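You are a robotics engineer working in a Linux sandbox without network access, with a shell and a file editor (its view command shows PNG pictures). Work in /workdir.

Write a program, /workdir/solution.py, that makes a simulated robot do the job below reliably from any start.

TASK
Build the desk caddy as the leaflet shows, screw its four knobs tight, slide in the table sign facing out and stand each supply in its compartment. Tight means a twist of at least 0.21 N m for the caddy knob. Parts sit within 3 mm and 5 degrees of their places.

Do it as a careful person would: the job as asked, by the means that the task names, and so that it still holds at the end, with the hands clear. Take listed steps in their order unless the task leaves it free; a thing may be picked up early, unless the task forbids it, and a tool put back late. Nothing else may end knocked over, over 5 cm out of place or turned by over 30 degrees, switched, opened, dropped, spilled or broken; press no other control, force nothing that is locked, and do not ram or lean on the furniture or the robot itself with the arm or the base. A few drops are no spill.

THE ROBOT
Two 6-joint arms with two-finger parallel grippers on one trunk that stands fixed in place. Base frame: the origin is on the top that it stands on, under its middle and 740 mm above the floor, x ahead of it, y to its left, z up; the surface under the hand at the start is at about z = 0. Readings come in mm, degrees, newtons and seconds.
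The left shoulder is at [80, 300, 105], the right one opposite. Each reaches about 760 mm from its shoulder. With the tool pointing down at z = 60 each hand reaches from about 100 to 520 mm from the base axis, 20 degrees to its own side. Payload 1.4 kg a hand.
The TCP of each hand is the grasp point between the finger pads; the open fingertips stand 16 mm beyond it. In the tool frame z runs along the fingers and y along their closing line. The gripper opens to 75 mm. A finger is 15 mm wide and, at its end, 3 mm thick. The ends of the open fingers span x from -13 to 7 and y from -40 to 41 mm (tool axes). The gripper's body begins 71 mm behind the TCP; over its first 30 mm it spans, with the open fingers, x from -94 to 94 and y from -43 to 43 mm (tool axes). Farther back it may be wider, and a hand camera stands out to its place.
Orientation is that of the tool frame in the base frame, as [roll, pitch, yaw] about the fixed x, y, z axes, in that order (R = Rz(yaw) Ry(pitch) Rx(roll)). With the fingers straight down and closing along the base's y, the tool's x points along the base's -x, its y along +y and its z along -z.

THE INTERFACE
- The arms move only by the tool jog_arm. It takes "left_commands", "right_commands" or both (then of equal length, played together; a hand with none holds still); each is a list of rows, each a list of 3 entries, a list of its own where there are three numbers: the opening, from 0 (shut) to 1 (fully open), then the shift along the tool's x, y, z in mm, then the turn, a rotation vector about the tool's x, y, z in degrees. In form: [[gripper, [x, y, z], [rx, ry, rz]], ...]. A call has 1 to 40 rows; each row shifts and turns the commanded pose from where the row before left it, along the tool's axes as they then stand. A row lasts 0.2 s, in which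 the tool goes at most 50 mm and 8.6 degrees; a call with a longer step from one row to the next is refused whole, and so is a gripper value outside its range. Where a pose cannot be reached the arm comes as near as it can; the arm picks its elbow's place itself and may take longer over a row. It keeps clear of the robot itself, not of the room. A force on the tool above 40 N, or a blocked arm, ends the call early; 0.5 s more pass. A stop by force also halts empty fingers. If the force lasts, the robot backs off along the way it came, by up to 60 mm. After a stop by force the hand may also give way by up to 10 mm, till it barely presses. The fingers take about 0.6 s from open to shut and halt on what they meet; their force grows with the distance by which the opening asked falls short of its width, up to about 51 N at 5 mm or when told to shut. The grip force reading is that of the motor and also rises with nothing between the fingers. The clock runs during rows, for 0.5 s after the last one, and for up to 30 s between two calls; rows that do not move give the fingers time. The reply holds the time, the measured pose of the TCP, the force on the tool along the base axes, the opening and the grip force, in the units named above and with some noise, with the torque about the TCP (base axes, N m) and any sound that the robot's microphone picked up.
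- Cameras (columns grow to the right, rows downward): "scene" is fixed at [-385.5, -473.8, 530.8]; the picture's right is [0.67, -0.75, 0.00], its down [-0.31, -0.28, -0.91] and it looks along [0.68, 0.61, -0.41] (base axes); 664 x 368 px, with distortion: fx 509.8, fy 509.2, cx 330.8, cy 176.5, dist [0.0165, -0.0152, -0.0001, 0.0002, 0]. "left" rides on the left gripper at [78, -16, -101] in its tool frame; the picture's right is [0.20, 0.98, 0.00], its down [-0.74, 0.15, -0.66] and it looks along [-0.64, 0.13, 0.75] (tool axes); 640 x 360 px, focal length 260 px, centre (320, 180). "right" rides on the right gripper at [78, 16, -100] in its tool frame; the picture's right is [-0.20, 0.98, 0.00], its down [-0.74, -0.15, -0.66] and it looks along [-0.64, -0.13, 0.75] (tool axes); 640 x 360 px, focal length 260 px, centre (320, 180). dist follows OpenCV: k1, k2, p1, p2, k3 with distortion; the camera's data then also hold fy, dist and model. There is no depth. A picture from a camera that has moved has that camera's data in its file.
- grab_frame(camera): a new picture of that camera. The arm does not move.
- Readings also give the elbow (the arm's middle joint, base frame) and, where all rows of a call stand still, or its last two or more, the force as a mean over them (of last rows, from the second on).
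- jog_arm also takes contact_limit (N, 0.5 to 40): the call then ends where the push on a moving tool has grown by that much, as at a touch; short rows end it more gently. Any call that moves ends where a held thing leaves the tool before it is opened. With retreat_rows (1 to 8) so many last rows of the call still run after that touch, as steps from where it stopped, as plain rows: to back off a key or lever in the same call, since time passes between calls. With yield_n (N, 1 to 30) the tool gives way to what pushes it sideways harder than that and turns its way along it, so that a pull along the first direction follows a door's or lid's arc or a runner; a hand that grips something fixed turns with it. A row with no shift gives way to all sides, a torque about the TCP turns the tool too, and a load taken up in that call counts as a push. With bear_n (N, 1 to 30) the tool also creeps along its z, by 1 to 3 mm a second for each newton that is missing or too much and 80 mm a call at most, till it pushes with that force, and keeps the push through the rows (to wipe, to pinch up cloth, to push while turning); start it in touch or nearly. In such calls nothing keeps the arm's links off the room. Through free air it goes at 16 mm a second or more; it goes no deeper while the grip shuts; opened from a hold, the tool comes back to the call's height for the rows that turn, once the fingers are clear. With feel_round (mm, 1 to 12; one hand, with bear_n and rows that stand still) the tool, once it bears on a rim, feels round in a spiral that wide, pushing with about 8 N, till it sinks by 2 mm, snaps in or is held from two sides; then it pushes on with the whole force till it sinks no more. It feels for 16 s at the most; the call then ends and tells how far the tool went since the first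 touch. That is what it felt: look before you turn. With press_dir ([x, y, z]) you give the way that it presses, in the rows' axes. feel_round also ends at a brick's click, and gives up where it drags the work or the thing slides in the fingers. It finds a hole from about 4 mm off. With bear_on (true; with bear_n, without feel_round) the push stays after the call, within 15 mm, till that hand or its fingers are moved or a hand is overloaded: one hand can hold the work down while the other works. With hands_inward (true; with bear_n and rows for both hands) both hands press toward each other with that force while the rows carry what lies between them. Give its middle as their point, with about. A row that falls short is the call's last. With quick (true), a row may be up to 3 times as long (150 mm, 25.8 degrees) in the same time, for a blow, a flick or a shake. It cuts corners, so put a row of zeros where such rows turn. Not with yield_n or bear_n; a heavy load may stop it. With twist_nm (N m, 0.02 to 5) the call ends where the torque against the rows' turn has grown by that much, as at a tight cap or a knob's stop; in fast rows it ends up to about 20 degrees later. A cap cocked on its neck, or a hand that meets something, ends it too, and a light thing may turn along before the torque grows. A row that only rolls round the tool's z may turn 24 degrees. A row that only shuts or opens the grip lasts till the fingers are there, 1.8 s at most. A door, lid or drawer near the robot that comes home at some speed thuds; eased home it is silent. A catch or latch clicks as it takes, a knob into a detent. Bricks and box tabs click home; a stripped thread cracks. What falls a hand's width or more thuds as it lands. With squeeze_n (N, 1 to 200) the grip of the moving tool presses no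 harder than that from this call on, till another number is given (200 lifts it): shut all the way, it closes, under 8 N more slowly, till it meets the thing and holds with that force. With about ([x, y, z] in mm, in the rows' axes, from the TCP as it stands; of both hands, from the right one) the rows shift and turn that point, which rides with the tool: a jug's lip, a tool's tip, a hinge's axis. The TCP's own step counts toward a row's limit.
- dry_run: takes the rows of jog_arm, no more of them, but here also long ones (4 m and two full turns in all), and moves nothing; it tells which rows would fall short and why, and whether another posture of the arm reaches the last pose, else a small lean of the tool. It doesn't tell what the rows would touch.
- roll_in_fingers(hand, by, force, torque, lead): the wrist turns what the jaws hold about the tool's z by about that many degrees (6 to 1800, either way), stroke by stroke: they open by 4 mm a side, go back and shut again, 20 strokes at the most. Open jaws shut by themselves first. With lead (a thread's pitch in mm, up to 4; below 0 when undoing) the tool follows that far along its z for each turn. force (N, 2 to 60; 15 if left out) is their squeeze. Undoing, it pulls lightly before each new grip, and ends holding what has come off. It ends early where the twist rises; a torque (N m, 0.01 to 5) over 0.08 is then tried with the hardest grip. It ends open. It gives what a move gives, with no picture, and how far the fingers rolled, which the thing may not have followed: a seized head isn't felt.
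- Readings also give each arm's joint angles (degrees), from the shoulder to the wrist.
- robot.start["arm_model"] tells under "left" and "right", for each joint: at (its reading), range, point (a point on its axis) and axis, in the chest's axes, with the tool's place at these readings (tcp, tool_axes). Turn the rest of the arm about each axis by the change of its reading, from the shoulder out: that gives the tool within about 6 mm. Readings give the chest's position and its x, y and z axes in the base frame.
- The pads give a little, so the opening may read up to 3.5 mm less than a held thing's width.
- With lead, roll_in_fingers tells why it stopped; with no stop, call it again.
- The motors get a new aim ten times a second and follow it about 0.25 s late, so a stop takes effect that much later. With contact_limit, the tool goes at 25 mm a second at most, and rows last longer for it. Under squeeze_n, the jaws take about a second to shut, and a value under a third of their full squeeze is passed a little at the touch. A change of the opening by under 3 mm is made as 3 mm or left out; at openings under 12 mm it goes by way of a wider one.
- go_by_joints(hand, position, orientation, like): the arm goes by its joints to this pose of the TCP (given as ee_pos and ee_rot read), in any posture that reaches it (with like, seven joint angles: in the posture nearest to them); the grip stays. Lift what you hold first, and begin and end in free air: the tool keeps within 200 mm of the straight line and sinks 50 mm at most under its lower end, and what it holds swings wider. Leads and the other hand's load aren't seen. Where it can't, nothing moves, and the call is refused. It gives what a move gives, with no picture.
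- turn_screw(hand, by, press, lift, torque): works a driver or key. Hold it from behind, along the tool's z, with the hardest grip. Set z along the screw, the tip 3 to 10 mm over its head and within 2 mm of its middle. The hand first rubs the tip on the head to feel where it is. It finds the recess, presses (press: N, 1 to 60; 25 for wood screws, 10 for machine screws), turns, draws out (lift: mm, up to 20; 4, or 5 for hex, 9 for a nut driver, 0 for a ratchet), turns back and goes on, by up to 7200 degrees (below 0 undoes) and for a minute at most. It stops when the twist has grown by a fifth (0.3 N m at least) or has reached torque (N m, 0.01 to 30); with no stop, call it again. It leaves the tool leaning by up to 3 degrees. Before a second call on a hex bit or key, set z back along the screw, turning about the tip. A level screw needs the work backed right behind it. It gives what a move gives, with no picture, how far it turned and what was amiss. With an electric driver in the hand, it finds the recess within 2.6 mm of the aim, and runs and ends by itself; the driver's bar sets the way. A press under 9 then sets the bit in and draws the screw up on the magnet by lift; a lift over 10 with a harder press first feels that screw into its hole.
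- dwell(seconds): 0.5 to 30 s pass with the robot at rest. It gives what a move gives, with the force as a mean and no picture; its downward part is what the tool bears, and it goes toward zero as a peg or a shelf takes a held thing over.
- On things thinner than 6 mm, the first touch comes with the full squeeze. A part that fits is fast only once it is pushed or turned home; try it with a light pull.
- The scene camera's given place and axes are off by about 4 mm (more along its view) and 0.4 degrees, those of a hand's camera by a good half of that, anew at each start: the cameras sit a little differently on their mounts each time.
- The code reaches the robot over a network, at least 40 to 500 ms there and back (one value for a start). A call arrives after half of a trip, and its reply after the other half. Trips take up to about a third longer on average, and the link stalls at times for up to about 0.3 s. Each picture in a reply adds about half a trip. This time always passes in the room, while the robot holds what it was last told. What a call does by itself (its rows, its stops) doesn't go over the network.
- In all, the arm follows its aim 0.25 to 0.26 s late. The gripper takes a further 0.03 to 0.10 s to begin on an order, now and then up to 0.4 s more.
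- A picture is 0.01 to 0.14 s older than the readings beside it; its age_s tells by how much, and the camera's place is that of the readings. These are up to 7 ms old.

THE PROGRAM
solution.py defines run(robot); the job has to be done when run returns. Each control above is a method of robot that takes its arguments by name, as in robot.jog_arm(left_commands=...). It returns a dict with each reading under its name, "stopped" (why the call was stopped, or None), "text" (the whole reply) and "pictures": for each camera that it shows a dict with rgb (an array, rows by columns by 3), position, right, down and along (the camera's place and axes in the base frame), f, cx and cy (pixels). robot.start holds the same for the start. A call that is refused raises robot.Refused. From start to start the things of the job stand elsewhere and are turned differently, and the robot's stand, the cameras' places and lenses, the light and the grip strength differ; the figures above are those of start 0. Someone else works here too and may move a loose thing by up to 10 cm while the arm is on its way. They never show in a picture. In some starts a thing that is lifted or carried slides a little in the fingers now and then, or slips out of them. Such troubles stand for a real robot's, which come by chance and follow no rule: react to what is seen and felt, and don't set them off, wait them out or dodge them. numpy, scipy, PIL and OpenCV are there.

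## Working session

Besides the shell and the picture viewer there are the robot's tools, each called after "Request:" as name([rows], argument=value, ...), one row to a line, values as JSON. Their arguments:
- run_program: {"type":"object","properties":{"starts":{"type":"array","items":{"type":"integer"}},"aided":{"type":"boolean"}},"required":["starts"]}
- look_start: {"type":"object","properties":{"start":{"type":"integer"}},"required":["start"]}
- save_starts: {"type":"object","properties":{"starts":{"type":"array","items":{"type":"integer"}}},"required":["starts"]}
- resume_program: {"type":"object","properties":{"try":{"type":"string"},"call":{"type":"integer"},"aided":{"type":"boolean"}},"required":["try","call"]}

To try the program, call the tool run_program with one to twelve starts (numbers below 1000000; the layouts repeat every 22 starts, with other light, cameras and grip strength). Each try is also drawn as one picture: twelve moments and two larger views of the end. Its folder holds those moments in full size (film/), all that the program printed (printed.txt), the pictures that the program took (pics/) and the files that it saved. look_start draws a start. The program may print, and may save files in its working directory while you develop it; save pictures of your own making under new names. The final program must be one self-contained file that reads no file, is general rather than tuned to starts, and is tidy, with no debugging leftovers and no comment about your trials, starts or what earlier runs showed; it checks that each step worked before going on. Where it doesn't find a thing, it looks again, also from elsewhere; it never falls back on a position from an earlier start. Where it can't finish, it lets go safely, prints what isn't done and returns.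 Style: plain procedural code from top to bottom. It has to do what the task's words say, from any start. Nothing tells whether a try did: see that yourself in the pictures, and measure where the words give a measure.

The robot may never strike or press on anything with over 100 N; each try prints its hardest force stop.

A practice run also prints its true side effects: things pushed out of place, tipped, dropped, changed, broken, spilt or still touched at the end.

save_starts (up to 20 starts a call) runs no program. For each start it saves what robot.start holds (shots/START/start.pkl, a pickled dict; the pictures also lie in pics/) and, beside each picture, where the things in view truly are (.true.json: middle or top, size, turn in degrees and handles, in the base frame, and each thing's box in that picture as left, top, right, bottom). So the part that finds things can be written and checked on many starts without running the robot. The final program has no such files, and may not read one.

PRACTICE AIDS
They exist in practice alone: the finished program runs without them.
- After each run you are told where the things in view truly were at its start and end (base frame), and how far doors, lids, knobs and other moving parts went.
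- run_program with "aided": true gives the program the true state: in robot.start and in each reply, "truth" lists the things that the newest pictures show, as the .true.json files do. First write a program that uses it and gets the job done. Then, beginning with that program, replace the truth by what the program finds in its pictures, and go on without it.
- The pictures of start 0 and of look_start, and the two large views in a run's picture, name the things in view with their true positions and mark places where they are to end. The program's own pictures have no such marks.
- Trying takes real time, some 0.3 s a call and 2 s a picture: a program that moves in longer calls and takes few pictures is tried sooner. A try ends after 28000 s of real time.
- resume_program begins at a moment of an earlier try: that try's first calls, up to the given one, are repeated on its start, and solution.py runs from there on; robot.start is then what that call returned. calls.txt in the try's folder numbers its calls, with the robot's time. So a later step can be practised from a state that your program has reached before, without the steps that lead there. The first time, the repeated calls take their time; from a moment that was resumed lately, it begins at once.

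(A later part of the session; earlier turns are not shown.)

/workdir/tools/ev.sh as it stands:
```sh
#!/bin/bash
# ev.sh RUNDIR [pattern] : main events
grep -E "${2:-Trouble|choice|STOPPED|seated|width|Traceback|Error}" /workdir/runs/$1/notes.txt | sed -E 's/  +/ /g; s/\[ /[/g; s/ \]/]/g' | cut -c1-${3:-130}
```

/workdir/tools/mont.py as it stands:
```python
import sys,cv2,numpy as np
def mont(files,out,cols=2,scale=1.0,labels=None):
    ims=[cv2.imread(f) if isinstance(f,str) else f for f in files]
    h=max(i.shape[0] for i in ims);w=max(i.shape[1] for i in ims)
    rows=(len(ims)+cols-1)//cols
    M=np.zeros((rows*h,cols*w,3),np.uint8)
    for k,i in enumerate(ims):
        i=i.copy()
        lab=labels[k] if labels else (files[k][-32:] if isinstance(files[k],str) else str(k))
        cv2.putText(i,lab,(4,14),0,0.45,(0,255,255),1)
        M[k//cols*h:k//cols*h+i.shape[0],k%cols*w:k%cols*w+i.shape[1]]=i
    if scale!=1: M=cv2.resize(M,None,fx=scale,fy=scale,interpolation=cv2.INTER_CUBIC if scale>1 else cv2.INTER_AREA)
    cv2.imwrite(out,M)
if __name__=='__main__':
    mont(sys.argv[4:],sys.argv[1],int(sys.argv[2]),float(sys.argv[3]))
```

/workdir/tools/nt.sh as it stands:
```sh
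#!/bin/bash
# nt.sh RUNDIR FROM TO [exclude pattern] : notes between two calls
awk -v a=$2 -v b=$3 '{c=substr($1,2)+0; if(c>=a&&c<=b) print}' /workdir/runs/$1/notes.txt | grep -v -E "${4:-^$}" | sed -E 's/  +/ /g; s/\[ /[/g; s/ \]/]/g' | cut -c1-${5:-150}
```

```bash
cd /workdir; cat dev/replay.py | head -80; cat dev/r1.py; cat dev/off.py; for r in 040_start282 040_start267 040_start269 040_start281 040_start272; do echo == $r; tools/ev.sh $r "Trouble" 110 | head -20; done
```

```text
# job=replay(run,from_ck or None,until_call): replays the logged replies; stops at the first trouble at or after until_call (or when call until_call+1 is asked with hard=True)
import os
exec(open('/workdir/dev/off.py').read().replace("/workdir/src/","/workdir/"+os.environ.get('SRC','src')+"/"))
class Halt(Exception): pass
class Replay:
    class Refused(Exception): pass
    def __init__(s,r,n,until,hard):
        L=log(r);s.C={l[1]:l for l in L if l[0]=='call'};s.V={l[1]:l[2] for l in L if l[0]=='view'};s.n=n;s.until=until;s.hard=hard
        st=[l for l in L if l[0]=='start'];p=f"/workdir/shots/{rundir(r).split('start')[-1]}/start.pkl"
        s.start=st[0][1] if st else pickle.load(open(p,'rb')) if os.path.exists(p) else None
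    def __getattr__(s,name):
        def g(**k):
            if s.hard and s.n>=s.until: raise Halt()
            s.n+=1;c=s.C[s.n]
            if c[2]!=name: print('DIVERGED at',s.n,name,c[2]);raise Halt()
            r=dict(c[4])
            if name=='grab_frame': v=s.V[s.n];r['pictures']={v['hand']:dict(rgb=cv2.imdecode(v['png'],1),f=v['f'],cx=v['c'][0]+.5,cy=v['c'][1]+.5)}
            return r
        return g
def replay(r,n,until,hard=False,quiet=True):
    global attempt,note
    R=Replay(r,n or 0,until,hard);job=dict(ck(r,n),robot=R) if n else new_job(R);old,oldnote=attempt,note
    if quiet: note=lambda *a:None
    def attempt(job,action,*a):
        def f(job,*a):
            try: action(job,*a)
            except RuntimeError:
                if R.n>=until: raise Halt()
                raise
        return old(job,action if action is recover else f,*a)
    try:
        if not n: attempt(job,survey)
        for kinds in STEPS:
            t0=job['troubles'];names=[k['name'] for k in kinds]
            if not [t for t in job['things'] if t['name'] in names and t['state']!='built']: continue
            if not(n and R.n==n): job['troubles']=0
            while (left:=[t for t in job['things'] if t['name'] in names and t['state']!='built']): job['troubles']+=not attempt(job,advance,left)
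    except Halt as h:
        import traceback;e=h.__context__ or h;fr=[f for f,_ in traceback.walk_tb(e.__traceback__)];print('halt',R.n,e,[f.f_code.co_name for f in fr]);job['frames']={f.f_code.co_name:{k:v for k,v in f.f_locals.items() if k not in('job','views','open_views')} for f in fr if f.f_code.co_name not in('f','g','replay','attempt')}
    attempt,note=old,oldnote;job.pop('robot');return job
def terms(job,hand,q,width):
    (c,r),(l,lr)=arm_balls(job,hand,q,width);G={}
    G['col']=gap_to_balls(c,r,COLUMN_BALLS[:,:3],COLUMN_BALLS[:,3]);G['own']=gap_to_balls(c,r,l[...,:5,:],lr[:5]/2);G['zone']=gap_to_zones(hand,q,width)-2
    G['wrist']=((l[..., -1, :] - arm_root(hand)) * spin(Z, -SIDE[hand] * q[..., 0])[..., X]).sum(-1) - WRIST_OFF_AXIS;G['low']=(c[...,2]-r).min(-1)
    C,R=np.concatenate([c,l],-2),np.r_[r,lr];G['room']=gap_to_room(job,C,R);G['fix']=gap_to_fixtures(job,C,R);G['things']=gap_to_things(job,C,R)
    G['other']=np.min([gap_to_balls(C,R,a[::2],b[::2]+20*(a[::2,2]>200)) for a,b in arm_balls(job,other(hand),PARKED,75)],0);G['joint']=joint_room(q)
    return G
def why_no_way(job,hand,end):
    start=job['aim'][hand];width,load=max(job["opening"][hand],job["reading"][hand+"_gripper_width"]),job["held"][hand]
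    print(hand,start.round(),end.round(),tool_at(hand,start)[:3,3].round(),tool_at(hand,end)[:3,3].round(),'floor',job['floor'],'ends',clearance(job,hand,np.array([start,end]),width,load).round().ravel())
    eg,eh=clearance(job,hand,np.array([start,end]),width,load)
    for height,inward in ((0,0),(40,0),(80,0),(130,0),(80,100),(180,60),(130,200),(40,-70),(130,-70),(220,300)):
        stops=[start,lifted(hand,start,height,inward),lifted(hand,end,height,inward),end] if height else [start,end]
        fine=np.vstack([joint_path(hand,a,b,15,5) for a,b in zip(stops,stops[1:])]);fe=np.linalg.norm(tool_at(hand,fine)[:,None,:3,3]-tool_at(hand,np.array([start,end]))[:,:3,3],axis=2)
        g,h=clearance(job,hand,fine,width,load);need=np.minimum(22,(eg-2+.1*fe).min(1));i=(g-need).argmin();G=terms(job,hand,fine[i:i+1],width)
        print(height,inward,f'{i}/{len(fine)} gap {g[i]:.0f} need {need[i]:.0f} from {fe[i].round()} low',h[h<(eh-4+.4*fe).min(1)].min(initial=999).round(),{k:int(v[0]) for k,v in G.items() if v[0]<g[i]+5})
exec(open('/workdir/dev/replay.py').read())
r,n,u=sys.argv[1],int(sys.argv[2]),int(sys.argv[3])
job=replay(r,n,u,len(sys.argv)>4);pickle.dump(job,open(f'/workdir/v/job_{r}_{u}.pkl','wb'))
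F=job['frames']
if 'travel' in F: why_no_way(job,F['travel']['hand'],F['travel']['q'])
import glob,sys,pickle
sys.path.insert(0,'/workdir/tools')
from mont import mont
for f in sorted(glob.glob('/workdir/src/*.py')): exec(compile(open(f).read(),f,'exec'))
np.set_printoptions(precision=2,suppress=True,linewidth=190)
def note(*a): print(*[round(float(x),2) if isinstance(x,(float,np.floating)) else x for x in a])
def checkpoint(*a): pass
def rundir(r): return sorted(glob.glob(f'/workdir/runs/{r}*'))[0]
def log(r): return pickle.load(open(rundir(r)+'/log.pkl','rb'))
def ck(r,c): return pickle.load(open(rundir(r)+f'/ck_{c}.pkl','rb'))
def toview(d):
    rgb=cv2.imdecode(d['png'],1);v=dict(rgb=rgb,like=colour_maps(rgb,d.get('tint',USUAL_TINT)),focal=d['f'],centre=d['c'],camera=d['camera'],hand=d['hand'],joints=d['joints'],tool=d['tool'],fingers=finger_model(d['width']),things=d['things'],width=d['width'])
    v['free']=d['free'] if 'free' in d else open_view(dict(mount={d['hand']:inv(d['tool'])@d['camera']},held={d['hand']:None}),d['hand'],d['width']);return v
def views(r,calls=None): return {l[1]:toview(l[2]) for l in log(r) if l[0]=='view' and (calls is None or l[1] in calls)}
def draw(view,bodies=(),s=2,crop=None,gamma=.8):
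    im=cv2.resize(np.clip(255*(view['rgb']/255)**gamma,0,255).astype(np.uint8)[...,::-1],None,fx=s,fy=s,interpolation=cv2.INTER_CUBIC)
    for n,b in enumerate(bodies):
        E=visible_edges(view,[b]+[c for c in bodies if c is not b]) if len(b['model']['points']) else None
        for p,N in zip((project(view,apply(b['pose'],E['points']))+.5)*s-.5,E['normals']):
            t=np.array([N[1],-N[0]])*s*.4;cv2.line(im,tuple(np.round((p-t)*8).astype(int)),tuple(np.round((p+t)*8).astype(int)),(255,0,255),1,cv2.LINE_AA,3)
    im=im[::-1,::-1].copy()
    if crop: x,y,a,b=crop;im=im[max(0,int((y-b)*s)):int((y+b)*s),max(0,int((x-a)*s)):int((x+a)*s)].copy()
    return im
def classes(view):
    pal=np.array([[120,160,120],[120,190,230],[30,70,140],[0,0,255],[0,255,255],[0,255,0],[255,0,0],[200,200,0],[255,255,255],[0,140,255],[255,0,160],[60,60,60],[0,0,0]],float)
    M=view['like'].astype(float);return (pal[M.argmax(0)]*M.max(0)[...,None]).astype(np.uint8)[::-1,::-1].copy()
class Fake:
    def __init__(s,n): s.start=pickle.load(open(f'/workdir/shots/{n}/start.pkl','rb'))
def pfit(builder,p0,cases,rounds=4,prior=2.0,leeway=(3,3,3,2,2,2)):
    """cases: [view,pose,other bodies]; fits the builder's parameters and every pose"""
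    from scipy.spatial import cKDTree
    p=np.array(p0,float);n=len(p)
    for it in range(rounds):
        M=builder(*p);P=[builder(*(p+.1*e)) for e in np.eye(n)];H=np.eye(n)/prior**2;g=(np.array(p0)-p)/prior**2;res=[]
        for c in cases:
            v=c[0];b=dict(model=M,pose=c[1]);B=[b]+c[2];fit(v,B,leeway,stages=ROUGH_TO_FINE[(0 if it==0 else 3):]);c[1]=b['pose']
            E=visible_edges(v,B);px=project(v,apply(b['pose'],E['points']));sh,cl=match_by_contrast(v,px,E,2.5 if it<rounds-2 else 1.5)
            w=cl/(1+(sh/.7)**2);J=[]
            def allpts(m):
                eye=apply(inv(b['pose']),v['camera'][:3,3]);pts=[m['points']];ds=[m['directions']]
                for x,y,r,z0,z1,_ in m['cylinders']:
                    dx,dy=eye[:2]-(x,y)
                    if np.hypot(dx,dy)>1.2*r and z1-z0>=2:
                        hs=spaced(z0,z1,m['step'])[:,None]*[0,0,1]
                        for a in np.arctan2(dy,dx)+np.arccos(r/np.hypot(dx,dy))*np.array([1,-1]): pts.append([x+r*np.cos(a),y+r*np.sin(a),0]+hs);ds.append(np.tile([0,0,1.],(len(hs),1)))
                return np.vstack(pts),np.vstack(ds)
            A,D=allpts(M);d0=D[cKDTree(A).query(E['points'])[1]]
            for m in P:
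                A2,D2=allpts(m);k=cKDTree(np.c_[A2,10*D2]).query(np.c_[E['points'],10*d0])[1];dl=A2[k]-E['points'];dl-=(dl*(d0+D2[k])/2).sum(1)[:,None]*(d0+D2[k])/2;dl[np.linalg.norm(dl,axis=1)>.3]=0
                J.append(((project(v,apply(b['pose'],E['points']+dl))-px)*E['normals']).sum(1)/.1)
            for e in np.eye(6): J.append(((project(v,apply(nudge(b['pose'],.01*e),E['points']))-px)*E['normals']).sum(1)/.01)
            J=np.array(J).T;A_=J.T@(J*w[:,None])*4;A_[n:,n:]+=np.diag(1/np.square(leeway));b_=J.T@(w*sh)*4
            K=A_[:n,n:]@np.linalg.inv(A_[n:,n:]);H+=A_[:n,:n]-K@A_[n:,:n];g+=b_[:n]-K@b_[n:];res.append(np.sqrt((w*sh**2).sum()/w.sum()))
        p=p+np.linalg.solve(H,g);print(p,'sd',np.sqrt(np.diag(np.linalg.inv(H))),'rms',np.mean(res).round(2))
    return p
def th(v,n): return next(t for t in v['things'] if t['name']==n)
def fing(v): return dict(model=v['fingers'],pose=v['tool'])
import json
def old_survey(r):
    job=pickle.load(open(sorted(glob.glob(rundir(r)+'/ck_*.pkl'))[0],'rb'));V=[]
    for c,v in views(r).items():
        if v['width']<5 and v['joints'][3]<100 and v['hand'] in (job['hands'] if len(job['hands'])==2 else ['left']): v['call']=c;place_camera(job,v);V.append(v)
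    job['tint']={}
    for h in {v['hand'] for v in V}: measure_tint(job,[v for v in V if v['hand']==h])
    return job,V
def true_things(n):
    out={}
    for f in glob.glob(f'/workdir/shots/{n}/**/*.true.json',recursive=True):
        d=json.load(open(f))
        for t in (d if isinstance(d,list) else d['things']): out[t['name'],tuple(np.round(t['centre']))]=t
    return list(out.values())
def ortho(V,step=2.5):
    P=table_places(step);F=P.reshape(-1,3);acc=np.zeros(P.shape);W=np.zeros(P.shape[:2])
    for v in V:
        w=(sight_of(v['camera'],v['free'],F).reshape(P.shape[:2]))**3;acc+=w[...,None]*sample(v['rgb'],project(v,P));W+=w
    return (acc/(W[...,None]+1e-9))[::-1,::-1,::-1].astype(np.uint8).copy()
def run_truth(r):
    out={}
    for l in log(r):
        if l[0]=='call':
            for t in l[4].get('truth') or []: out[t['name'],tuple(np.round(t['centre']))]=t
    return list(out.values())
def report(job,tr):
    pairs=[]
    for t in job['things']:
        key=t['name'].split()[0].replace('caddy','base');c=[u for u in tr if key in u['name'] and (key!='glue' or t['name'] in u['name'])]
        if t['state']=='lost': print('  LOST',t['name'],[u['centre'] for u in c]);continue
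        if not c: print('  ?',t['name'],t['pose'][:2,3]);continue
        pairs.append((t,min(c,key=lambda u:np.linalg.norm(t['pose'][:2,3]-u['centre'][:2]))))
    A=np.array([t['pose'][:3,3] for t,u in pairs]);B=np.array([u['centre'] for t,u in pairs])
    x=least_squares(lambda x:(apply(upright(x[0],x[1],0,x[2]),A)-B)[:,:2].ravel(),[0,0,0.],loss='cauchy',f_scale=4).x;D=np.linalg.norm((apply(upright(x[0],x[1],0,x[2]),A)-B)[:,:2],axis=1);print('  frame',x,'median',np.median(D).round(1))
    for (t,u),d in zip(pairs,D):
        a=wrap(yaw_of(t['pose'])+x[2]-u['yaw'],360 if len(t['signs'])>1 else 180) if has_heading(t) else 0
        if d>10 or abs(a)>8: print('  OFF',t['name'],t['pose'][:2,3],u['centre'],round(d),round(a),t['signs'])
def relinked(job):
    for t in job['things'][1:]: t.update({a:b for a,b in [k for k in KINDS if k['name']==t['name']][0].items() if a!='signs'})
    return job
def last_ck(r,call):
    return relinked(ck(r,max(c for c in (int(f.split('_')[-1][:-4]) for f in glob.glob(rundir(r)+'/ck_*.pkl')) if c<=call)))
def gaps_by_term(job,hand,q,width):
    q=q[None];(c,r),(L,lr)=arm_balls(job,hand,q,width);out=[]
    for nm,C,R in (('hand',c,r),('link',L,lr)):
        for t in standing_things(job)+job['racks']:
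            g=[gap_to_thing(t,C[:,i:i+1],R[i:i+1])[0] for i in range(len(R))];out.append((min(g),nm,int(np.argmin(g)),t.get('name','rack')))
        out+=[(gap_to_room(job,C,R)[0],nm,'room'),(gap_to_balls(C,R,MAST_BALLS[:,:3],MAST_BALLS[:,3])[0],nm,'mast')]
        for k,(a,b) in enumerate(arm_balls(job,other(hand),PARKED,75)): out.append((gap_to_balls(C,R,a,b)[0],nm,'parked',k))
    out+=[(gap_to_balls(c,r,COLUMN_BALLS[:,:3],COLUMN_BALLS[:,3])[0],'column'),(gap_to_balls(c,r,L[:,:5],lr[:5])[0],'self')]
    return [(round(float(o[0]),1),)+o[1:] for o in sorted(out,key=lambda o:o[0])[:5]]
== 040_start282
[1235 1856s] Trouble: a pose is out of reach
[1237 1859s] Trouble: no hand can turn the knob
[1238 1860s] Trouble: no hand can turn the knob
[1239 1861s] Trouble: no hand can turn the knob
[1240 1862s] Trouble: no hand can turn the knob
[1241 1863s] Trouble: no hand can turn the knob
[1242 1864s] Trouble: no hand can turn the knob
[1243 1864s] Trouble: no hand can turn the knob
[1244 1865s] Trouble: no hand can turn the knob
== 040_start267
[1520 2274s] Trouble: a pose is out of reach
[1522 2278s] Trouble: no hand can turn the knob
[1523 2279s] Trouble: no hand can turn the knob
[1524 2280s] Trouble: no hand can turn the knob
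[1525 2281s] Trouble: no hand can turn the knob
[1526 2282s] Trouble: no hand can turn the knob
[1527 2283s] Trouble: no hand can turn the knob
[1528 2284s] Trouble: no hand can turn the knob
[1529 2285s] Trouble: no hand can turn the knob
== 040_start269
[211 313s] Trouble: there is no free way
[306 517s] Trouble: there is no free way
[317 547s] Trouble: the hand does not settle over the post
[318 549s] Trouble: no hand can bring the post to its seat
[322 562s] Trouble: there is no free way
[323 570s] Trouble: no hand can bring the post to its seat
[324 582s] Trouble: no hand can bring the post to its seat
[325 592s] Trouble: no hand can bring the post to its seat
[326 604s] Trouble: no hand can bring the post to its seat
== 040_start281
[207 298s] Trouble: there is no free way
[208 308s] Trouble: there is no free way
[209 315s] Trouble: there is no free way
[210 331s] Trouble: there is no free way
[211 348s] Trouble: there is no free way
[212 368s] Trouble: there is no free way
[737 1179s] Trouble: there is no free way
[738 1194s] Trouble: there is no free way
[739 1209s] Trouble: there is no free way
[740 1221s] Trouble: there is no free way
[741 1235s] Trouble: there is no free way
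[742 1251s] Trouble: there is no free way
[743 1262s] Trouble: there is no free way
[744 1275s] Trouble: there is no free way
[745 1288s] Trouble: there is no free way
== 040_start272
[157 250s] Trouble: stopped in row 5 (left hand): the held thing left the tool
[1249 2134s] Trouble: the pencil tube is not where it was
[1262 2185s] Trouble: the pencil tube is not where it was
[1275 2236s] Trouble: the pencil tube is not where it was
[1288 2283s] Trouble: the pencil tube is not where it was
[1301 2326s] Trouble: the pencil tube is not where it was
[1314 2376s] Trouble: the pencil tube is not where it was
[1327 2420s] Trouble: the pencil tube is not where it was
[1340 2472s] Trouble: the pencil tube is not where it was
[1353 2519s] Trouble: the pencil tube is not where it was
```

```bash
cd /workdir; cat src/e_looking.py
```

```text
# ---------------------------------------------------------------- looking with the hand cameras

VIEW_SLOPES = np.array([1.23, 0.69], np.float32)
ON_TABLE = [30, 30, 2.5, 0.7, 0.7, 20]
IN_FINGERS = [1.5, 1, 0.7, 0.5, 1.0, 0.5]
SLIDES = np.array([pose([x, 0, z], spin(Y, turn)) for x in range(-8, 9, 2) for z in range(-8, 17, 2) for turn in range(-18, 19, 3)])


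def look(job, hand):
    picture, width = job["robot"].grab_frame(camera=hand)["pictures"][hand], job["reading"][hand + "_gripper_width"]
    view = dict(rgb=picture["rgb"], like=colour_maps(picture["rgb"], job["tint"][hand]), focal=picture["f"],
                centre=np.array([picture["cx"], picture["cy"]]) - 0.5, hand=hand, joints=motor_joints(job, hand),
                fingers=finger_model(width), free=open_view(job, hand, width))
    place_camera(job, view)
    if job["held"][hand]:
        job["held"][hand]["pose"] = view["tool"] @ job["held"][hand]["grip"]
    return view


def place_camera(job, view):
    view["tool"] = true_pose(job, view["hand"], view["joints"])
    view["camera"] = view["tool"] @ job["mount"][view["hand"]]


def scene(job, view, thing):
    """The thing, followed by all that may hide it in this view or lie behind it."""
    around = standing_things(job) + [t for t in [job["held"][view["hand"]]] if t]
    near = [t for t in around if t is not thing and np.linalg.norm((t["pose"] - thing["pose"])[:2, 3]) < 170]
    return [thing, dict(model=view["fingers"], pose=view["tool"])] + near


def measure_tint(job, views):
    """Learns how the table looks to a camera: it fills most of the ground near the robot."""
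    places = table_places(20).reshape(-1, 3)
    places = places[(places[:, X] < NEAREST_LEAFLET) & (np.abs(places[:, Y]) < NEAREST_WALL)]
    found = np.hstack([log_colours(v["rgb"])[:, *nearest_pixels(v, places[sight_of(v["camera"], v["free"], places) > 0.1])]
                       for v in views])
    tint = job["tint"][views[0]["hand"]] = np.median(found[:, found[2] > np.median(found[2]) - 0.4], 1)
    for view in views:
        view["like"] = colour_maps(view["rgb"], tint)


def measure_mount(job, views):
    """Finds where the camera really sits on its hand from the outline of the open fingers."""
    hand, found = views[0]["hand"], []
    for view in views:
        place_camera(job, view)
        fingers = dict(model=view["fingers"], pose=view["tool"])
        share = fit(view, [fingers], [2.5, 2.5, 2.5, 0.25, 0.25, 0.25], stages=[(match_by_colour, 16)] + ROUGH_TO_FINE)
        found.append((share, inv(fingers["pose"]) @ view["camera"]))
    job["mount"][hand] = max(found, key=lambda f: f[0])[1]


def open_view(job, hand, width):
    """A coarse picture of where the hand does not block its camera's view."""
    grid = np.stack(np.meshgrid(np.linspace(-1, 1, 80) * VIEW_SLOPES[0], np.linspace(-1, 1, 45) * VIEW_SLOPES[1], [1.0]), -1)
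    mount, held = job["mount"][hand], job["held"][hand]
    bodies = [dict(model=finger_model(width), pose=np.eye(4))] + ([dict(held, pose=held["grip"])] if held else [])
    free = cast(bodies, mount[:3, 3], grid.reshape(-1, 3) @ mount[:3, :3].T)[1] < 0
    return cv2.erode(free.reshape(45, 80).astype(np.uint8), np.ones((3, 3)), borderValue=0)


def sight_of(cameras, free, points):
    """How well a camera at each of these poses sees each point: 0 if hidden, 1 if near and from above."""
    local = apply(inv(cameras), points).astype(np.float32)
    slopes = local[..., :2] / np.maximum(local[..., 2:], 1) / VIEW_SLOPES
    columns, rows = np.moveaxis(((np.clip(slopes, -1, 1) + 1) * [39.5, 22]).round().astype(int), -1, 0)
    distance = np.linalg.norm(local, axis=-1)
    return free[rows, columns] * np.minimum(1, (300 / distance) ** 2) * ramp(cameras[..., 2, 3:] / distance, 0.15, 0.6)


def viewpoints(job, hand, points, count=1500):
    """Free postures that see some of these points, and how well each sees each of them."""
    q = job["random"].uniform([-140, -65, 15, 10, 50, -110], [140, 75, 150, 82, 130, 110], (30000, 6))
    tools = true_pose(job, hand, q)
    useful = (tools[:, 2, 2] < -0.55) & (tools[:, 2, 3] > job["floor"] + 25) & (tools[:, 2, 3] < 340)
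    q, cameras = q[useful], tools[useful] @ job["mount"][hand]
    width = job["reading"][hand + "_gripper_width"]
    free = open_view(job, hand, width)
    promise = sight_of(cameras, free, points[::1 + len(points) // 40]).mean(1)
    chosen = np.argsort(-promise * job["random"].uniform(0.2, 1, len(q)))[:count]
    gaps, heights = clearance(job, hand, q[chosen], width, job["held"][hand])
    chosen = chosen[(promise[chosen] > 0) & (gaps > 30) & (heights > job["floor"] + 10)]
    return q[chosen], sight_of(cameras[chosen], free, points)


def effort(job, hand, postures):
    return np.abs(postures - job["aim"][hand]).sum(-1)


def look_over(job, hand, points, count, earlier=()):
    """Takes pictures that together show these points best, beyond what the earlier ones show."""
    postures, sight = viewpoints(job, hand, points, 4000)
    known = sum((sight_of(v["camera"], v["free"], points) for v in earlier), np.zeros(len(points)))
    wanted, views = np.ones(len(postures)), []
    for _ in range(4 * count * (len(postures) > 0)):
        gain = wanted * (np.log(known + sight + 0.1) - np.log(known + 0.1)).sum(1)
        best = np.argmax(gain / (600 + effort(job, hand, postures)))
        wanted *= ramp(np.abs(postures - postures[best]).sum(1), 0, 90)
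        if travel_if_free(job, hand, postures[best]):
            views.append(look(job, hand))
            known = known + sight[best]
        if len(views) == count:
            break
    return views


# ---------------------------------------------------------------- calibration

def solve_errors(job, sightings):
    """Joint errors and shifts of both arms, and the base's place, that explain all sightings of the base."""
    base = job["caddy"]
    usual = np.tile([3, 3, 3, 3, 3, 3, 4, 4, 4.0], 2)

    def misfit(x):
        errors = dict(job, error=dict(left=x[:9], right=x[9:18]))
        found = np.array([true_pose(errors, hand, q) @ seen for hand, q, seen, _ in sightings])
        noise = np.array([s[3] for s in sightings])[:, None] * [0.7, 0.7, 0.7, 0.25, 0.25, 0.2]
        return np.r_[(offset(upright(x[18], x[19], 0, x[20]), found) / noise).ravel(), x[:18] / usual]

    start = np.r_[job["error"]["left"], job["error"]["right"], base["pose"][:2, 3], yaw_of(base["pose"])]
    x = least_squares(misfit, start, loss="soft_l1", f_scale=2).x
    job["error"] = dict(left=x[:9], right=x[9:18])
    base["pose"] = upright(x[18], x[19], 0, x[20])


def most_telling(job, hand, postures, done):
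    """The posture whose picture adds most to what is known about the arm's errors."""
    def slopes(q):
        def base_seen(error):
            return inv(true_pose(dict(error={hand: error}), hand, q)) @ job["caddy"]["pose"]
        return np.stack([offset(base_seen(np.zeros(9)), base_seen(e)) for e in np.eye(9)], -1) / np.c_[[1, 1, 1, 0.3, 0.3, 0.3]]

    known = np.eye(9) / 9 + sum((s.T @ s for s in map(slopes, done)), np.zeros((9, 9)))
    new = slopes(postures)
    gain = np.linalg.slogdet(known + np.swapaxes(new, 1, 2) @ new)[1]
    return postures[np.argmax(gain - 0.004 * effort(job, hand, postures))]


def sight_base(job, view, sightings, span):
    """Fits the base freely to this view and, if it is there, learns from it."""
    seen = dict(job["caddy"])
    bodies = [seen, dict(model=view["fingers"], pose=view["tool"])]
    for reach, step, turns, blur in ((span, 6, range(-12, 13, 4), 5), (9, 3, (-3, 0, 3), 3)):
        poses = shifted(seen["pose"], reach, step, turns)
        seen["pose"] = poses[outline_scores(view, bodies, poses, blur).argmax()]
    share = fit(view, bodies, [30, 30, 20, 5, 5, 10], stages=[(match_by_colour, 14)] * 2 + ROUGH_TO_FINE)
    note("sight base", view["hand"], share, colour_share(view, bodies), offset(job["caddy"]["pose"], seen["pose"]))
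    if share < 0.5 or colour_share(view, bodies) < 0.5:
        return False
    away = np.linalg.norm((view["camera"] - seen["pose"])[:3, 3])
    sightings.append((view["hand"], view["joints"], inv(view["tool"]) @ seen["pose"], max(1, (away / 280) ** 2)))
    solve_errors(job, sightings)
    return True


def calibrate(job, hand, sightings, views):
    """Looks at the base from several postures to learn how the real hand differs from its readings."""
    done, outline = [], np.array([(x, y, 10) for x in (-75, 0, 75) for y in (-75, 0, 75)])
    for attempt in range(14):
        if attempt in (0, 2):
            postures, sight = viewpoints(job, hand, apply(job["caddy"]["pose"], outline), 3000)
            whole = sight.min(1)
            postures = postures[whole > max(0.12, 0.5 * whole.max(initial=0))][:250]
        if len(done) == 8 or len(postures) == 0:
            break
        q = most_telling(job, hand, postures, done)
        postures = postures[(postures != q).any(1)]
        if travel_if_free(job, hand, q):
            views.append(look(job, hand))
            if sight_base(job, views[-1], sightings, 72 if len(done) < 3 else 24):
                done.append(views[-1]["joints"])
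    return len(done) >= 4


# ---------------------------------------------------------------- finding one thing again

def groove_signs(view, bodies):
    """For each quarter turn of a post, evidence that its grooves are on those sides, from its top and its faces."""
    eye, solid = view["camera"][:3, 3], dict(model=SOLID_POST, pose=bodies[0]["pose"])
    signs = np.zeros(4)
    for k, side in enumerate(solid["pose"] @ pose(R=spin(Z, 90.0 * np.arange(4)))):
        spots = [(8.5, 66)] * 2
        if apply(inv(side), eye)[X] - 12 > 0.6 * abs(apply(inv(side), eye)[Y]):
            spots += [(12, z) for z in (25, 35, 45, 55)]
        points = apply(side, np.array([(x, y, z) for x, z in spots for y in (0, -7.5, 7.5)]))
        pixels = project(view, points)
        seen = (inside(view, pixels) & (cast([solid] + bodies[1:], eye, points - eye)[0] > 0.99)).reshape(-1, 3).all(1)
        colours = np.log(sample(view["rgb"], pixels[None])[0] + 6).reshape(-1, 3, 3)
        contrast = np.linalg.norm(colours[:, :1] - colours[:, 1:], axis=2).min(1)
        signs[k] = (np.minimum(contrast, 0.5) - 0.17)[seen].sum()
    return signs + np.roll(signs, -1)


def face_signs(view, fits, around):
    """Evidence for each of two ways round of a plate: how well each fits, and the patches where they would look different."""
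    matches = np.array([seen["match"] for seen in fits])
    best = fits[matches.argmax()]
    ways = [dict(best, pose=best["pose"] @ upright(0, 0, 0, 180 * (seen is not best))) for seen in fits]
    outline = np.vstack([project(view, apply(way["pose"], way["model"]["points"])) for way in ways])
    (u0, v0), (u1, v1) = np.clip([outline.min(0), outline.max(0)], 0, np.array(view["rgb"].shape[1::-1]) - 1).astype(int)
    rows, columns = np.mgrid[v0:v1 + 1, u0:u1 + 1]
    directions, expected = rays(view, np.stack([columns, rows], -1).reshape(-1, 2)), []
    for way in ways:
        _, who, colour = cast([way] + around, view["camera"][:3, 3], directions)
        expected.append(np.where(who == 0, colour, OTHER).reshape(rows.shape))
    differ = ndimage.binary_opening(expected[0] != expected[1], np.ones((2, 2)))
    return 15 * matches + [(view["like"][mine, rows, columns] - 0.5)[differ & (mine != OTHER)].sum(dtype=float) / 30 for mine in expected]


def is_lying(thing):
    return thing["rest"][Z, Z] < 0.9


def has_heading(thing):
    return not is_round(thing) or is_lying(thing)


def shows_heading(view, thing):
    """Whether the view tells how the thing is turned; from a post's sides alone, that is mixed up with its distance."""
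    eye = apply(inv(thing["pose"]), view["camera"][:3, 3]) - thing["model"]["bounds"][1] * [0, 0, 1]
    return eye[Z] > 0.4 * np.hypot(eye[X], eye[Y]) if thing["model"] is POST and not is_lying(thing) else has_heading(thing)


def likely_starts(view, bodies, span):
    """Poses within span from which to fit the first body, the most promising first."""
    thing = bodies[0]
    start, turns = thing["pose"], range(-45, 45, 9) if thing["model"] is POST else range(-20, 21, 4)
    for reach, step, angles, blur in [(span, 8, range(-42, 43, 6), 6)] * (span > 40) + [(min(span, 28), 4, turns, 4)] * (span > 10):
        poses = shifted(start, reach, step, angles if shows_heading(view, thing) else [0])
        poses = poses[np.argsort(-outline_scores(view, [dict(thing, pose=start)] + bodies[1:], poses, blur))]
        start = poses[0]
    yield start
    if span > 10:
        yield thing["pose"]
        for _ in range(min(4, len(poses) // 30)):
            poses = poses[np.abs(offset(poses[0], poses)).max(1) > 7]
            yield poses[0]


def fit_on_table(view, thing, around, span, tries, turn=0):
    """A copy of the thing, turned about its own upright, at the pose within span that fits the view best."""
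    flip, fits = upright(0, 0, 0, turn), []
    thing = dict(thing, pose=thing["pose"] @ flip, rest=thing["rest"] @ flip)
    leeway = own_axes(thing["rest"], ON_TABLE) * [1, 1, 1, 1, 1, 1e-3 if is_round(thing) else 1 if shows_heading(view, thing) else 0.03]
    for start in likely_starts(view, [thing] + around, span):
        seen, poses = dict(thing, pose=start), shifted(start, 4, 1.5, (-3, 0, 3) if shows_heading(view, thing) else [0])
        seen["pose"] = poses[outline_scores(view, [seen] + around, poses, 2).argmax()]
        expected = raised(levelled(seen["pose"], seen["rest"]), np.clip((seen["pose"] - seen["rest"])[Z, 3], -5, 5))
        seen["share"] = fit(view, [seen] + around, leeway, expected, ROUGH_TO_FINE[1:])
        seen["match"] = seen["share"] * colour_share(view, [seen] + around)
        fits.append(seen)
        if seen["share"] > 0.75 and seen["match"] > 0.4 or len(fits) == tries:
            break
    return max(fits, key=lambda seen: seen["share"] + seen["match"])


def locate(job, view, thing, span=6, tries=1):
    """Fits a standing thing to this view within span of where it was; tells how well it matches, 0 if it is not there."""
    around = scene(job, view, thing)[1:] + [rack_of(thing)] * thing["rack"]
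    seen, count = fit_on_table(view, thing, around, span, tries), len(thing["signs"])
    if count > 1:
        if count == 2:
            signs = face_signs(view, [seen, fit_on_table(view, thing, around, span, tries, 180)], around)
        else:
            signs = groove_signs(view, [seen] + around)
        signs = np.maximum(signs - signs.max(), -3) * min(1.0, 200 / np.linalg.norm((view["camera"] - seen["pose"])[:3, 3])) ** 2
        note("signs", signs, thing["signs"])
        signs += thing["signs"] * (np.abs(offset(thing["pose"], seen["pose"])) < 25).all()
        if signs.argmax():
            seen = fit_on_table(view, seen, around, 12, tries, 360 / count * signs.argmax())
        seen["signs"] = np.roll(signs, -signs.argmax())
    note("locate", thing["name"], seen["share"], seen["match"] / max(seen["share"], 0.01), offset(thing["pose"], seen["pose"]))
    if seen["share"] < 0.4 or seen["match"] < 0.3 * seen["share"]:
        return 0
    thing.update(seen)
    return seen["match"]


def own_axes(T, leeway):
    """A leeway along and about the outer axes, put into those of the pose T."""
    return (np.reshape(leeway, (2, 3)) @ np.abs(T[:3, :3])).ravel()


def locate_in_hand(job, view, thing):
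    """Fits the held thing to this view, also as if it had slid; tells whether it is in the fingers.

    Between flat pads it can only shift in their plane and turn about their closing line.
    The grip is the median of the last fits that agree.
    """
    tool, around, fits = view["tool"], scene(job, view, thing)[1:], []
    slides = tool @ SLIDES @ thing["flat grip"]
    slid = slides[outline_scores(view, [thing] + around, slides, 2).argmax()]
    for start, expected, rough in ((thing["pose"], tool @ thing["flat grip"], ROUGH_TO_FINE[2:3]), (slid, slid, ROUGH_TO_FINE[1:3])):
        bodies = [dict(thing, pose=start)] + around
        fit(view, bodies, own_axes(thing["grip"], IN_FINGERS) * own_axes(thing["grip"], [1, 0.3, 1, 0.2, 1, 0.2]), expected, rough)
        share = fit(view, bodies, own_axes(thing["grip"], IN_FINGERS), expected, ROUGH_TO_FINE[3:])
        colours = colour_share(view, bodies)
        fits.append((share * colours * (share > 0.4 and colours > 0.3), inv(tool) @ bodies[0]["pose"]))
    match, grip = fits[int(fits[1][0] > 1.2 * fits[0][0])]
    note("in hand", thing["name"], fits[0][0], fits[1][0], offset(thing["grip"], grip), offset(thing["flat grip"], grip))
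    if not match:
        return False
    if np.abs(offset(thing["grip"], grip)).max() > 2:
        thing["flat grip"], thing["fits"] = flat_grip(inv(thing["flat grip"]), inv(grip)), []
    thing["fits"] = thing["fits"][-4:] + [offset(thing["flat grip"], grip)]
    thing["grip"] = nudge(thing["flat grip"], np.median(thing["fits"], 0))
    thing["pose"] = tool @ thing["grip"]
    return True


def flat_grip(grasp, found):
    """A thing's pose in the tool frame, by the grasp nearest to the found one that has the pads flat as in the given one."""
    return inv(nudge(grasp, offset(grasp, found) * [1, 0, 1, 0, 1, 0]))
```

```bash
cd /workdir; cat dev/r3.py; tools/nt.sh 040_start272 1236 1263 "lag|settle" 150; python3 dev/r3.py 040_start272 1248,1261 1.5
```

```text
exec(open('/workdir/dev/bench.py').read())
# r3.py RUN calls [scale]: pictures with the things drawn as believed before the fit
r=sys.argv[1];V=views(r,[int(c) for c in sys.argv[2].split(',')]);ims=[];s=float(sys.argv[3]) if len(sys.argv)>3 else 1
for c,v in V.items():
    job=job_of(v);t=job['held'][v['hand']]
    for B in ([],([t] if t else [])+[fing(v)]+[u for u in job['things'] if u['state']=='loose' and np.linalg.norm((u['pose']-v['tool'])[:2,3])<130]): im=draw(v,B,s=s);cv2.putText(im,f'{c}',(5,20),0,.6,(0,255,255),2);ims.append(im)
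cv2.imwrite('/workdir/v/v2.png',np.vstack([np.hstack(ims[i:i+2]) for i in range(0,len(ims),2)]))
[1236 2086s] lower 55 [-0.51 -0.95 54.43 -0.12 0.57 0.05] [0.9, 2.8, 2.2]
[1237 2088s] lower 44.17 [0.03 -0.92 44.4 -0.12 0.57 -0.05] [0.9, 2.6, 1.3]
[1238 2089s] lower 35.33 [-0.41 -0.8 35.88 -0.14 0.67 0.05] [1.6, 2.1, 2.2]
[1239 2091s] lower 26.5 [0.48 -0.95 27.06 -0.12 0.57 -0.05] [1.5, 1.6, 2.2]
[1240 2092s] lower 17.67 [-0.41 -0.91 18.15 -0.14 0.67 0.05] [0.9, 2.0, 1.3]
[1241 2094s] lower 8.83 [-0.57 -0.99 9.64 -0.12 0.57 0.05] [1.5, 1.3, 1.3]
[1242 2095s] lower -3.0 [0.03 -1.06 -0.17 -0.13 0.26 -0.] [1.4, 2.1, 3.2]
[1246 2100s] locate caddy 0.65 0.58 [-0.06 -0.82 -0.09 -0.11 0.06 0.1]
[1246 2100s] seated glue stick 0.94 0.94 [0.04 -0.84 -0.08 0.31 -0.74 -0.]
[1246 2100s] CHECKPOINT before pencil tube
[1246 2100s] direct pencil tube 4.37
[1246 2100s] choice build right pencil tube 30.0 [-25. 25.] 165.0
[1249 2134s] locate pencil tube 1.0 0.05 [-5.22 4.46 -1.45 -0.01 0.02 0.]
[1249 2134s] locate pencil tube 1.0 0.05 [-5.22 4.46 -1.45 -0.01 0.02 0.]
[1249 2134s] Trouble: the pencil tube is not where it was
[1250 2135s] CHECKPOINT before pencil tube
[1259 2147s] likely pencil tube 0.58 [458. -394.] 0.0
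[1259 2147s] likely pencil tube 0.56 [476. -358.] 0.0
[1259 2147s] likely pencil tube 0.33 [350. -550.] 0.0
[1259 2147s] likely pencil tube 0.29 [290. -460.] 0.0
[1259 2147s] likely pencil tube 0.25 [464. -436.] 0.0
[1259 2147s] likely pencil tube 0.25 [506. -322.] 0.0
[1259 2147s] locate pencil tube 0.99 0.91 [15.34 3.17 -3.57 -1.1 -0.04 -0.]
[1259 2147s] locate pencil tube 0.99 0.92 [-1.31 5.5 -3.83 0.79 0.44 0.]
[1259 2147s] confirm pencil tube [472.68 -388.08] [0.9 0.91]
[1259 2147s] locate pencil tube 0.99 0.91 [-2.66 -32.83 -3.57 -1.11 -0.04 -0.]
[1259 2147s] locate pencil tube 0.99 0.92 [-1.3 5.51 -3.83 0.79 0.44 0.]
[1259 2147s] confirm pencil tube [472.68 -388.08] [0.9 0.91]
[1259 2147s] confirm pencil tube [350. -550.] []
[1259 2147s] locate pencil tube 0.09 0.01 [7.91 -6.35 0.82 0.04 0.02 0.]
[1259 2147s] confirm pencil tube [290. -460.] [0]
[1259 2147s] locate pencil tube 0.0 0.0 [7.63 -13.5 0.02 0.07 0.01 -0.]
[1259 2147s] locate pencil tube 0.99 0.92 [8.03 50.66 -3.82 0.79 0.44 0.]
[1259 2147s] confirm pencil tube [472.03 -385.34] [0. 0.91]
[1259 2147s] locate pencil tube 0.11 0.18 [-18.04 3.69 1.17 0.33 -0.35 0.]
[1259 2147s] confirm pencil tube [506. -322.] [0]
[1259 2147s] found pencil tube 0.91 [472.68 -388.08 0.] 0.0 [0.]
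[1259 2147s] direct pencil tube 4.78
[1259 2147s] choice build right pencil tube 30.0 [-25. 25.] 165.0
[1262 2185s] locate pencil tube 0.98 0.05 [-1.08 -0.13 -1. -0.18 0.41 0.]
[1262 2185s] locate pencil tube 0.98 0.05 [-0.56 0.24 -1.01 0.02 0.14 -0.]
[1262 2185s] Trouble: the pencil tube is not where it was
[1263 2186s] CHECKPOINT before pencil tubeTraceback (most recent call last):
  File "/workdir/dev/r3.py", line 7, in <module>
    cv2.imwrite('/workdir/v/v2.png',np.vstack([np.hstack(ims[i:i+2]) for i in range(0,len(ims),2)]))
                                    ~~~~~~~~~^^^^^^^^^^^^^^^^^^^^^^^^^^^^^^^^^^^^^^^^^^^^^^^^^^^^^^
    return _nx.concatenate(arrs, 0, dtype=dtype, casting=casting)
           ~~~~~~~~~~~~~~~^^^^^^^^^^^^^^^^^^^^^^^^^^^^^^^^^^^^^^^
ValueError: need at least one array to concatenate
```

```bash
cd /workdir; python3 dev/r3.py 040_start272 1249,1262 1.3; cat src/c_vision.py
```

```text
# ---------------------------------------------------------------- pictures

USUAL_TINT = np.array([-0.13, -0.11, 5.05])


def log_colours(rgb):
    """Red and blue against green, and the brightness, on a logarithmic scale."""
    log = np.log(cv2.GaussianBlur(rgb.astype(np.float32), (0, 0), 0.8) + 6)
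    return np.stack([log[..., 0] - log[..., 1], log[..., 2] - log[..., 1], log.max(2)])


def colour_maps(rgb, tint):
    """For each colour, how much each pixel looks like it; tint is how the table looks to this camera."""
    a, b, light = log_colours(rgb) - np.float32(tint - USUAL_TINT * [1, 1, 0])[:, None, None]
    table = (np.hypot(a - USUAL_TINT[0], b - USUAL_TINT[1]) < 0.05) & (light > -0.7)
    if table.mean() > 0.03:
        light = light - np.median(light[table])
    like = np.zeros((OTHER + 1,) + a.shape, np.float16)
    like[TABLE] = band(a, -0.3, -0.22, -0.08, -0.03) * band(b, -0.36, -0.26, -0.03, 0.05) * ramp(light, -1.1, -0.8)
    like[WOOD] = band(a, 0.0, 0.07, 0.22, 0.32) * band(b, -0.75, -0.55, -0.2, -0.12) * ramp(light, -1.0, -0.7)
    like[BROWN] = band(a, 0.1, 0.22, 0.5, 0.62) * band(b, -0.95, -0.8, -0.24, -0.15)
    like[RED] = ramp(a, 0.45, 0.65) * ramp(b + 0.6 * a, -0.1, 0.15)
    like[YELLOW] = band(a, -0.1, 0.0, 0.32, 0.42) * ramp(b, -0.62, -0.85)
    like[GREEN] = ramp(a, -0.25, -0.42) * ramp(b, -0.25, -0.42)
    like[BLUE] = ramp(b, 0.15, 0.35) * ramp(a, 0.02, -0.1)
    like[TEAL] = ramp(a, -0.28, -0.42) * band(b, -0.28, -0.18, 0.1, 0.2)
    like[WHITE] = band(a, -0.08, -0.04, 0.05, 0.09) * band(b, -0.2, -0.14, 0.06, 0.12) * ramp(light, -0.6, -0.35)
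    like[ORANGE] = ramp(a, 0.4, 0.52) * ramp(b + 0.6 * a, -0.15, -0.35)
    like[PURPLE] = ramp(a, 0.08, 0.2) * ramp(b, 0.2, 0.35)
    like[BLACK] = band(b, -0.32, -0.22, 0.12, 0.2) * np.maximum(band(a, -0.14, -0.07, 0.1, 0.18) * ramp(light, -0.45, -0.75),
                                                                band(a, -0.28, -0.2, 0.16, 0.24) * ramp(light, -1.05, -1.3))
    return like


def project(view, points):
    local = apply(inv(view["camera"]), points)
    return view["focal"] * local[..., :2] / np.maximum(local[..., 2:], 1) + view["centre"]


def rays(view, pixels):
    flat = (pixels - view["centre"]) / view["focal"]
    return np.concatenate([flat, np.ones(pixels.shape[:-1] + (1,))], -1) @ view["camera"][:3, :3].T


def inside(view, pixels):
    return ((pixels > 3) & (pixels < np.array(view["rgb"].shape[1::-1]) - 4)).all(-1)


def nearest_pixels(view, points):
    """Rows and columns at which these points appear."""
    return tuple(np.clip(project(view, points).round()[..., ::-1], 0, np.array(view["rgb"].shape[:2]) - 1).astype(int).T)


def sample(image, pixels):
    image, pixels = np.asarray(image, np.float32), pixels.astype(np.float32)
    return cv2.remap(image, pixels[..., 0], pixels[..., 1], cv2.INTER_LINEAR, borderMode=cv2.BORDER_REPLICATE)


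# ---------------------------------------------------------------- fitting shapes to pictures

def cast(bodies, eye, directions):
    """The nearest hit along each ray: how far along, on which body, and its colour."""
    count = len(directions)
    far, who, colour = np.full(count, 1e9), np.full(count, -1), np.full(count, -1)
    for n, body in enumerate(bodies):
        model, start = body["model"], apply(inv(body["pose"]), eye)
        d = directions @ body["pose"][:3, :3]
        d = np.where(np.abs(d) < 1e-9, 1e-9, d)
        enter = np.full((count, len(model["low"])), -1e9)
        leave = -enter
        for i in range(3):
            u, v = np.outer(1 / d[:, i], model["low"][:, i] - start[i]), np.outer(1 / d[:, i], model["high"][:, i] - start[i])
            enter, leave = np.maximum(enter, np.minimum(u, v)), np.minimum(leave, np.maximum(u, v))
        round_ones = model["cylinders"]
        to_axis, flat = round_ones[:, :2] - start[:2], (d[:, :2] ** 2).sum(1)[:, None]
        middle = d[:, :2] @ to_axis.T / flat
        half = np.sqrt(np.maximum(middle ** 2 - ((to_axis ** 2).sum(1) - (round_ones[:, 2] - 0.03) ** 2) / flat, 0))
        u, v = np.outer(1 / d[:, Z], round_ones[:, 3] - start[Z]), np.outer(1 / d[:, Z], round_ones[:, 4] - start[Z])
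        enter = np.c_[enter, np.maximum(middle - half, np.minimum(u, v))]
        leave = np.c_[leave, np.minimum(middle + half, np.maximum(u, v))]
        for planes in model["hulls"]:
            rate = d @ planes[:, :3].T + 1e-12
            at = -(planes[:, :3] @ start + planes[:, 3]) / rate
            enter = np.c_[enter, np.where(rate < 0, at, -1e9).max(1)]
            leave = np.c_[leave, np.where(rate > 0, at, 1e9).min(1)]
        hits = np.where((enter < leave) & (enter > 0), enter, 1e9)
        first, nearest = hits.argmin(1), hits.min(1)
        nearer = nearest < far
        far[nearer], who[nearer], colour[nearer] = nearest[nearer], n, model["colours"][first[nearer]]
    return far, who, colour


def visible_edges(view, bodies):
    """Edge points of the first body that can be seen, their normals in the picture and the colours beside them."""
    model, T, eye = bodies[0]["model"], bodies[0]["pose"], view["camera"][:3, 3]
    points, directions = [model["points"]], [model["directions"]]
    for x, y, radius, z0, z1, _ in model["cylinders"]:
        dx, dy = apply(inv(T), eye)[:2] - (x, y)
        if np.hypot(dx, dy) > 1.2 * radius and z1 - z0 >= 2:
            heights = spaced(z0, z1, model["step"])[:, None] * [0, 0, 1]
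            for a in np.arctan2(dy, dx) + np.arccos(radius / np.hypot(dx, dy)) * np.array([1, -1]):
                points.append([x + radius * np.cos(a), y + radius * np.sin(a), 0] + heights)
                directions.append(np.tile([0, 0, 1.0], (len(heights), 1)))
    points, directions = np.vstack(points), np.vstack(directions)
    world = apply(T, points)
    seen = inside(view, project(view, world)) & ((world - eye) @ view["camera"][:3, Z] > 20)
    seen[seen] = cast(bodies, eye, world[seen] - eye)[0] > 0.997
    points, pixels = points[seen], project(view, world[seen])
    along = project(view, apply(T, points + 0.1 * directions[seen])) - pixels
    normals = along[:, ::-1] * [-1, 1] / (np.linalg.norm(along, axis=1)[:, None] + 1e-9)
    sides = np.array([cast(bodies, eye, rays(view, pixels + s * normals))[2] for s in (-1.2, 1.2)]).T
    return dict(points=points, normals=normals, sides=sides)


def fall_along(profiles):
    """By how much each row falls from three values to the next three."""
    mean = (profiles[:, :-2] + profiles[:, 1:-1] + profiles[:, 2:]) / 3
    return mean[:, :-3] - mean[:, 3:]


def match_by_colour(view, pixels, edges, reach):
    """For each edge point, where along its normal the expected colours change, and how clearly."""
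    steps, sides = np.arange(-reach - 3, reach + 3.01), edges["sides"]
    lines = pixels[:, None] + steps[:, None] * edges["normals"][:, None]
    profile, used = np.zeros(lines.shape[:2]), np.zeros(len(pixels))
    for colour in set(np.unique(sides)) - {-1, OTHER}:
        for side, sign in ((0, 1), (1, -1)):
            chosen = (sides[:, side] == colour) & (sides[:, 1 - side] != colour)
            if chosen.any():
                profile[chosen] += sign * sample(view["like"][colour], lines[chosen])
                used[chosen] += 1
    contrast = np.linalg.norm(fall_along(np.log(sample(view["rgb"], lines) + 6)), axis=2)
    change, steps = fall_along(profile) / np.maximum(used, 1)[:, None] * ramp(contrast, 0.06, 0.18), (steps[5:] + steps[:-5]) / 2
    best = (change * np.exp(-0.5 * (steps / (1.3 * reach)) ** 2)).argmax(1)
    return steps[best], ramp(change[np.arange(len(best)), best], 0.35, 0.7)


def match_by_contrast(view, pixels, edges, reach):
    """For each edge point, where along its normal the nearest clear edge lies, to a fraction of a pixel."""
    steps, normals = np.arange(-reach - 1.5, reach + 1.51, 0.5), edges["normals"]
    lines = pixels[:, None] + steps[:, None] * normals[:, None]
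    profile = sum(sample(view["rgb"], lines + k * (normals[:, ::-1] * [1, -1])[:, None]) for k in (-1, 0, 1)) / 3
    change, steps = np.linalg.norm(profile[:, 3:] - profile[:, :-3], axis=2), (steps[3:] + steps[:-3]) / 2
    peaks = (change[:, 1:-1] >= change[:, 2:]) & (change[:, 1:-1] > change[:, :-2])
    best = (peaks * change[:, 1:-1] * np.exp(-0.5 * (steps[1:-1] / (0.7 * reach)) ** 2)).argmax(1)
    rows = np.arange(len(best))
    before, top, after = (change[rows, best + k] for k in range(3))
    at = steps[best + 1] + 0.25 * (before - after) / np.minimum(before - 2 * top + after, -1e-6)
    return np.clip(at, -reach, reach), peaks[rows, best] * ramp(top, 6, 30)


ROUGH_TO_FINE = [(match_by_colour, 9), (match_by_colour, 5), (match_by_colour, 3),
                 (match_by_contrast, 2.5), (match_by_contrast, 1.5), (match_by_contrast, 1.5)]


def fit(view, bodies, leeway, expected=None, stages=ROUGH_TO_FINE):
    """Moves the first body till its edges lie on those in the picture; returns the share that does.

    leeway tells how far the body may be from the expected pose, along and about its own axes.
    """
    body, pull, share = bodies[0], np.diag(1.0 / np.square(leeway)), 0.0
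    expected = body["pose"] if expected is None else expected
    for match, reach in stages:
        edges = visible_edges(view, bodies)
        points, normals = edges["points"], edges["normals"]
        if len(points) < 8:
            return 0.0
        pixels = project(view, apply(body["pose"], points))
        shift, clarity = match(view, pixels, edges, reach)
        goal = pixels + shift[:, None] * normals
        for cut in (2.0, 1.0, 0.6, 0.6):
            T = inv(view["camera"]) @ body["pose"]
            local = apply(T, points)
            misfit = ((goal - view["focal"] * local[:, :2] / local[:, 2:] - view["centre"]) * normals).sum(1)
            slope = np.c_[normals, -(normals * local[:, :2]).sum(1) / local[:, 2]] * view["focal"] / local[:, 2:] @ T[:3, :3]
            slope = np.c_[slope, np.radians(np.cross(points, slope))]
            weight = clarity * np.maximum(0, 1 - (misfit / (cut * reach)) ** 2) ** 2 / (0.4 * reach) ** 2
            step = np.linalg.solve(slope.T @ (slope * weight[:, None]) + pull,
                                   slope.T @ (weight * misfit) - pull @ offset(expected, body["pose"]))
            body["pose"] = nudge(body["pose"], step)
        outline = edges["sides"][:, 0] != edges["sides"][:, 1]
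        share = ((clarity > 0.2) & (np.abs(misfit) < 0.8))[outline].sum() / max(outline.sum(), 8)
    return share


def outline_scores(view, bodies, poses, blur=3):
    """For each of these poses of the first body, how well the colours change across its outline."""
    edges = visible_edges(view, bodies)
    chosen = np.flatnonzero(edges["sides"][:, 0] != edges["sides"][:, 1])
    chosen = chosen[::1 + len(chosen) // 150]
    scores = np.zeros(len(poses))
    if len(chosen) < 8:
        return scores
    pixels = project(view, apply(poses, edges["points"][chosen]))
    normals, sides = edges["normals"][chosen], edges["sides"][chosen]
    for colour in set(np.unique(sides)) - {OTHER}:
        image = cv2.GaussianBlur(view["like"][max(colour, TABLE)].astype(np.float32), (0, 0), blur)
        for side, sign in ((0, -1), (1, 1)):
            k = sides[:, side] == colour
            if k.any():
                across = sign * blur * normals[k]
                scores += (sample(image, pixels[:, k] + across) - sample(image, pixels[:, k] - across)).sum(1)
    return scores / len(chosen)


def shifted(T, span, step, turns=(0,)):
    """Poses on a level grid round T, each with these turns."""
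    grid = np.arange(-span, span + 1e-6, step)
    shifts = pose(np.array([(x, y, 0) for x in grid for y in grid]))
    return (shifts[:, None] @ turned(T, turns)).reshape(-1, 4, 4)


def colour_share(view, bodies):
    """How much the visible part of the first body has the colours that it should have."""
    pixels = project(view, apply(bodies[0]["pose"], bodies[0]["model"]["points"]))
    (u0, v0), (u1, v1) = pixels.min(0), pixels.max(0)
    grid = np.stack(np.meshgrid(np.linspace(u0, u1, 30), np.linspace(v0, v1, 30)), -1).reshape(-1, 2)
    grid = grid[inside(view, grid)]
    _, who, colour = cast(bodies, view["camera"][:3, 3], rays(view, grid))
    mine = (who == 0) & (colour != OTHER)
    columns, rows = grid[mine].round().astype(int).T
    return view["like"][colour[mine], rows, columns].sum(dtype=float) / max(mine.sum(), 20)
```

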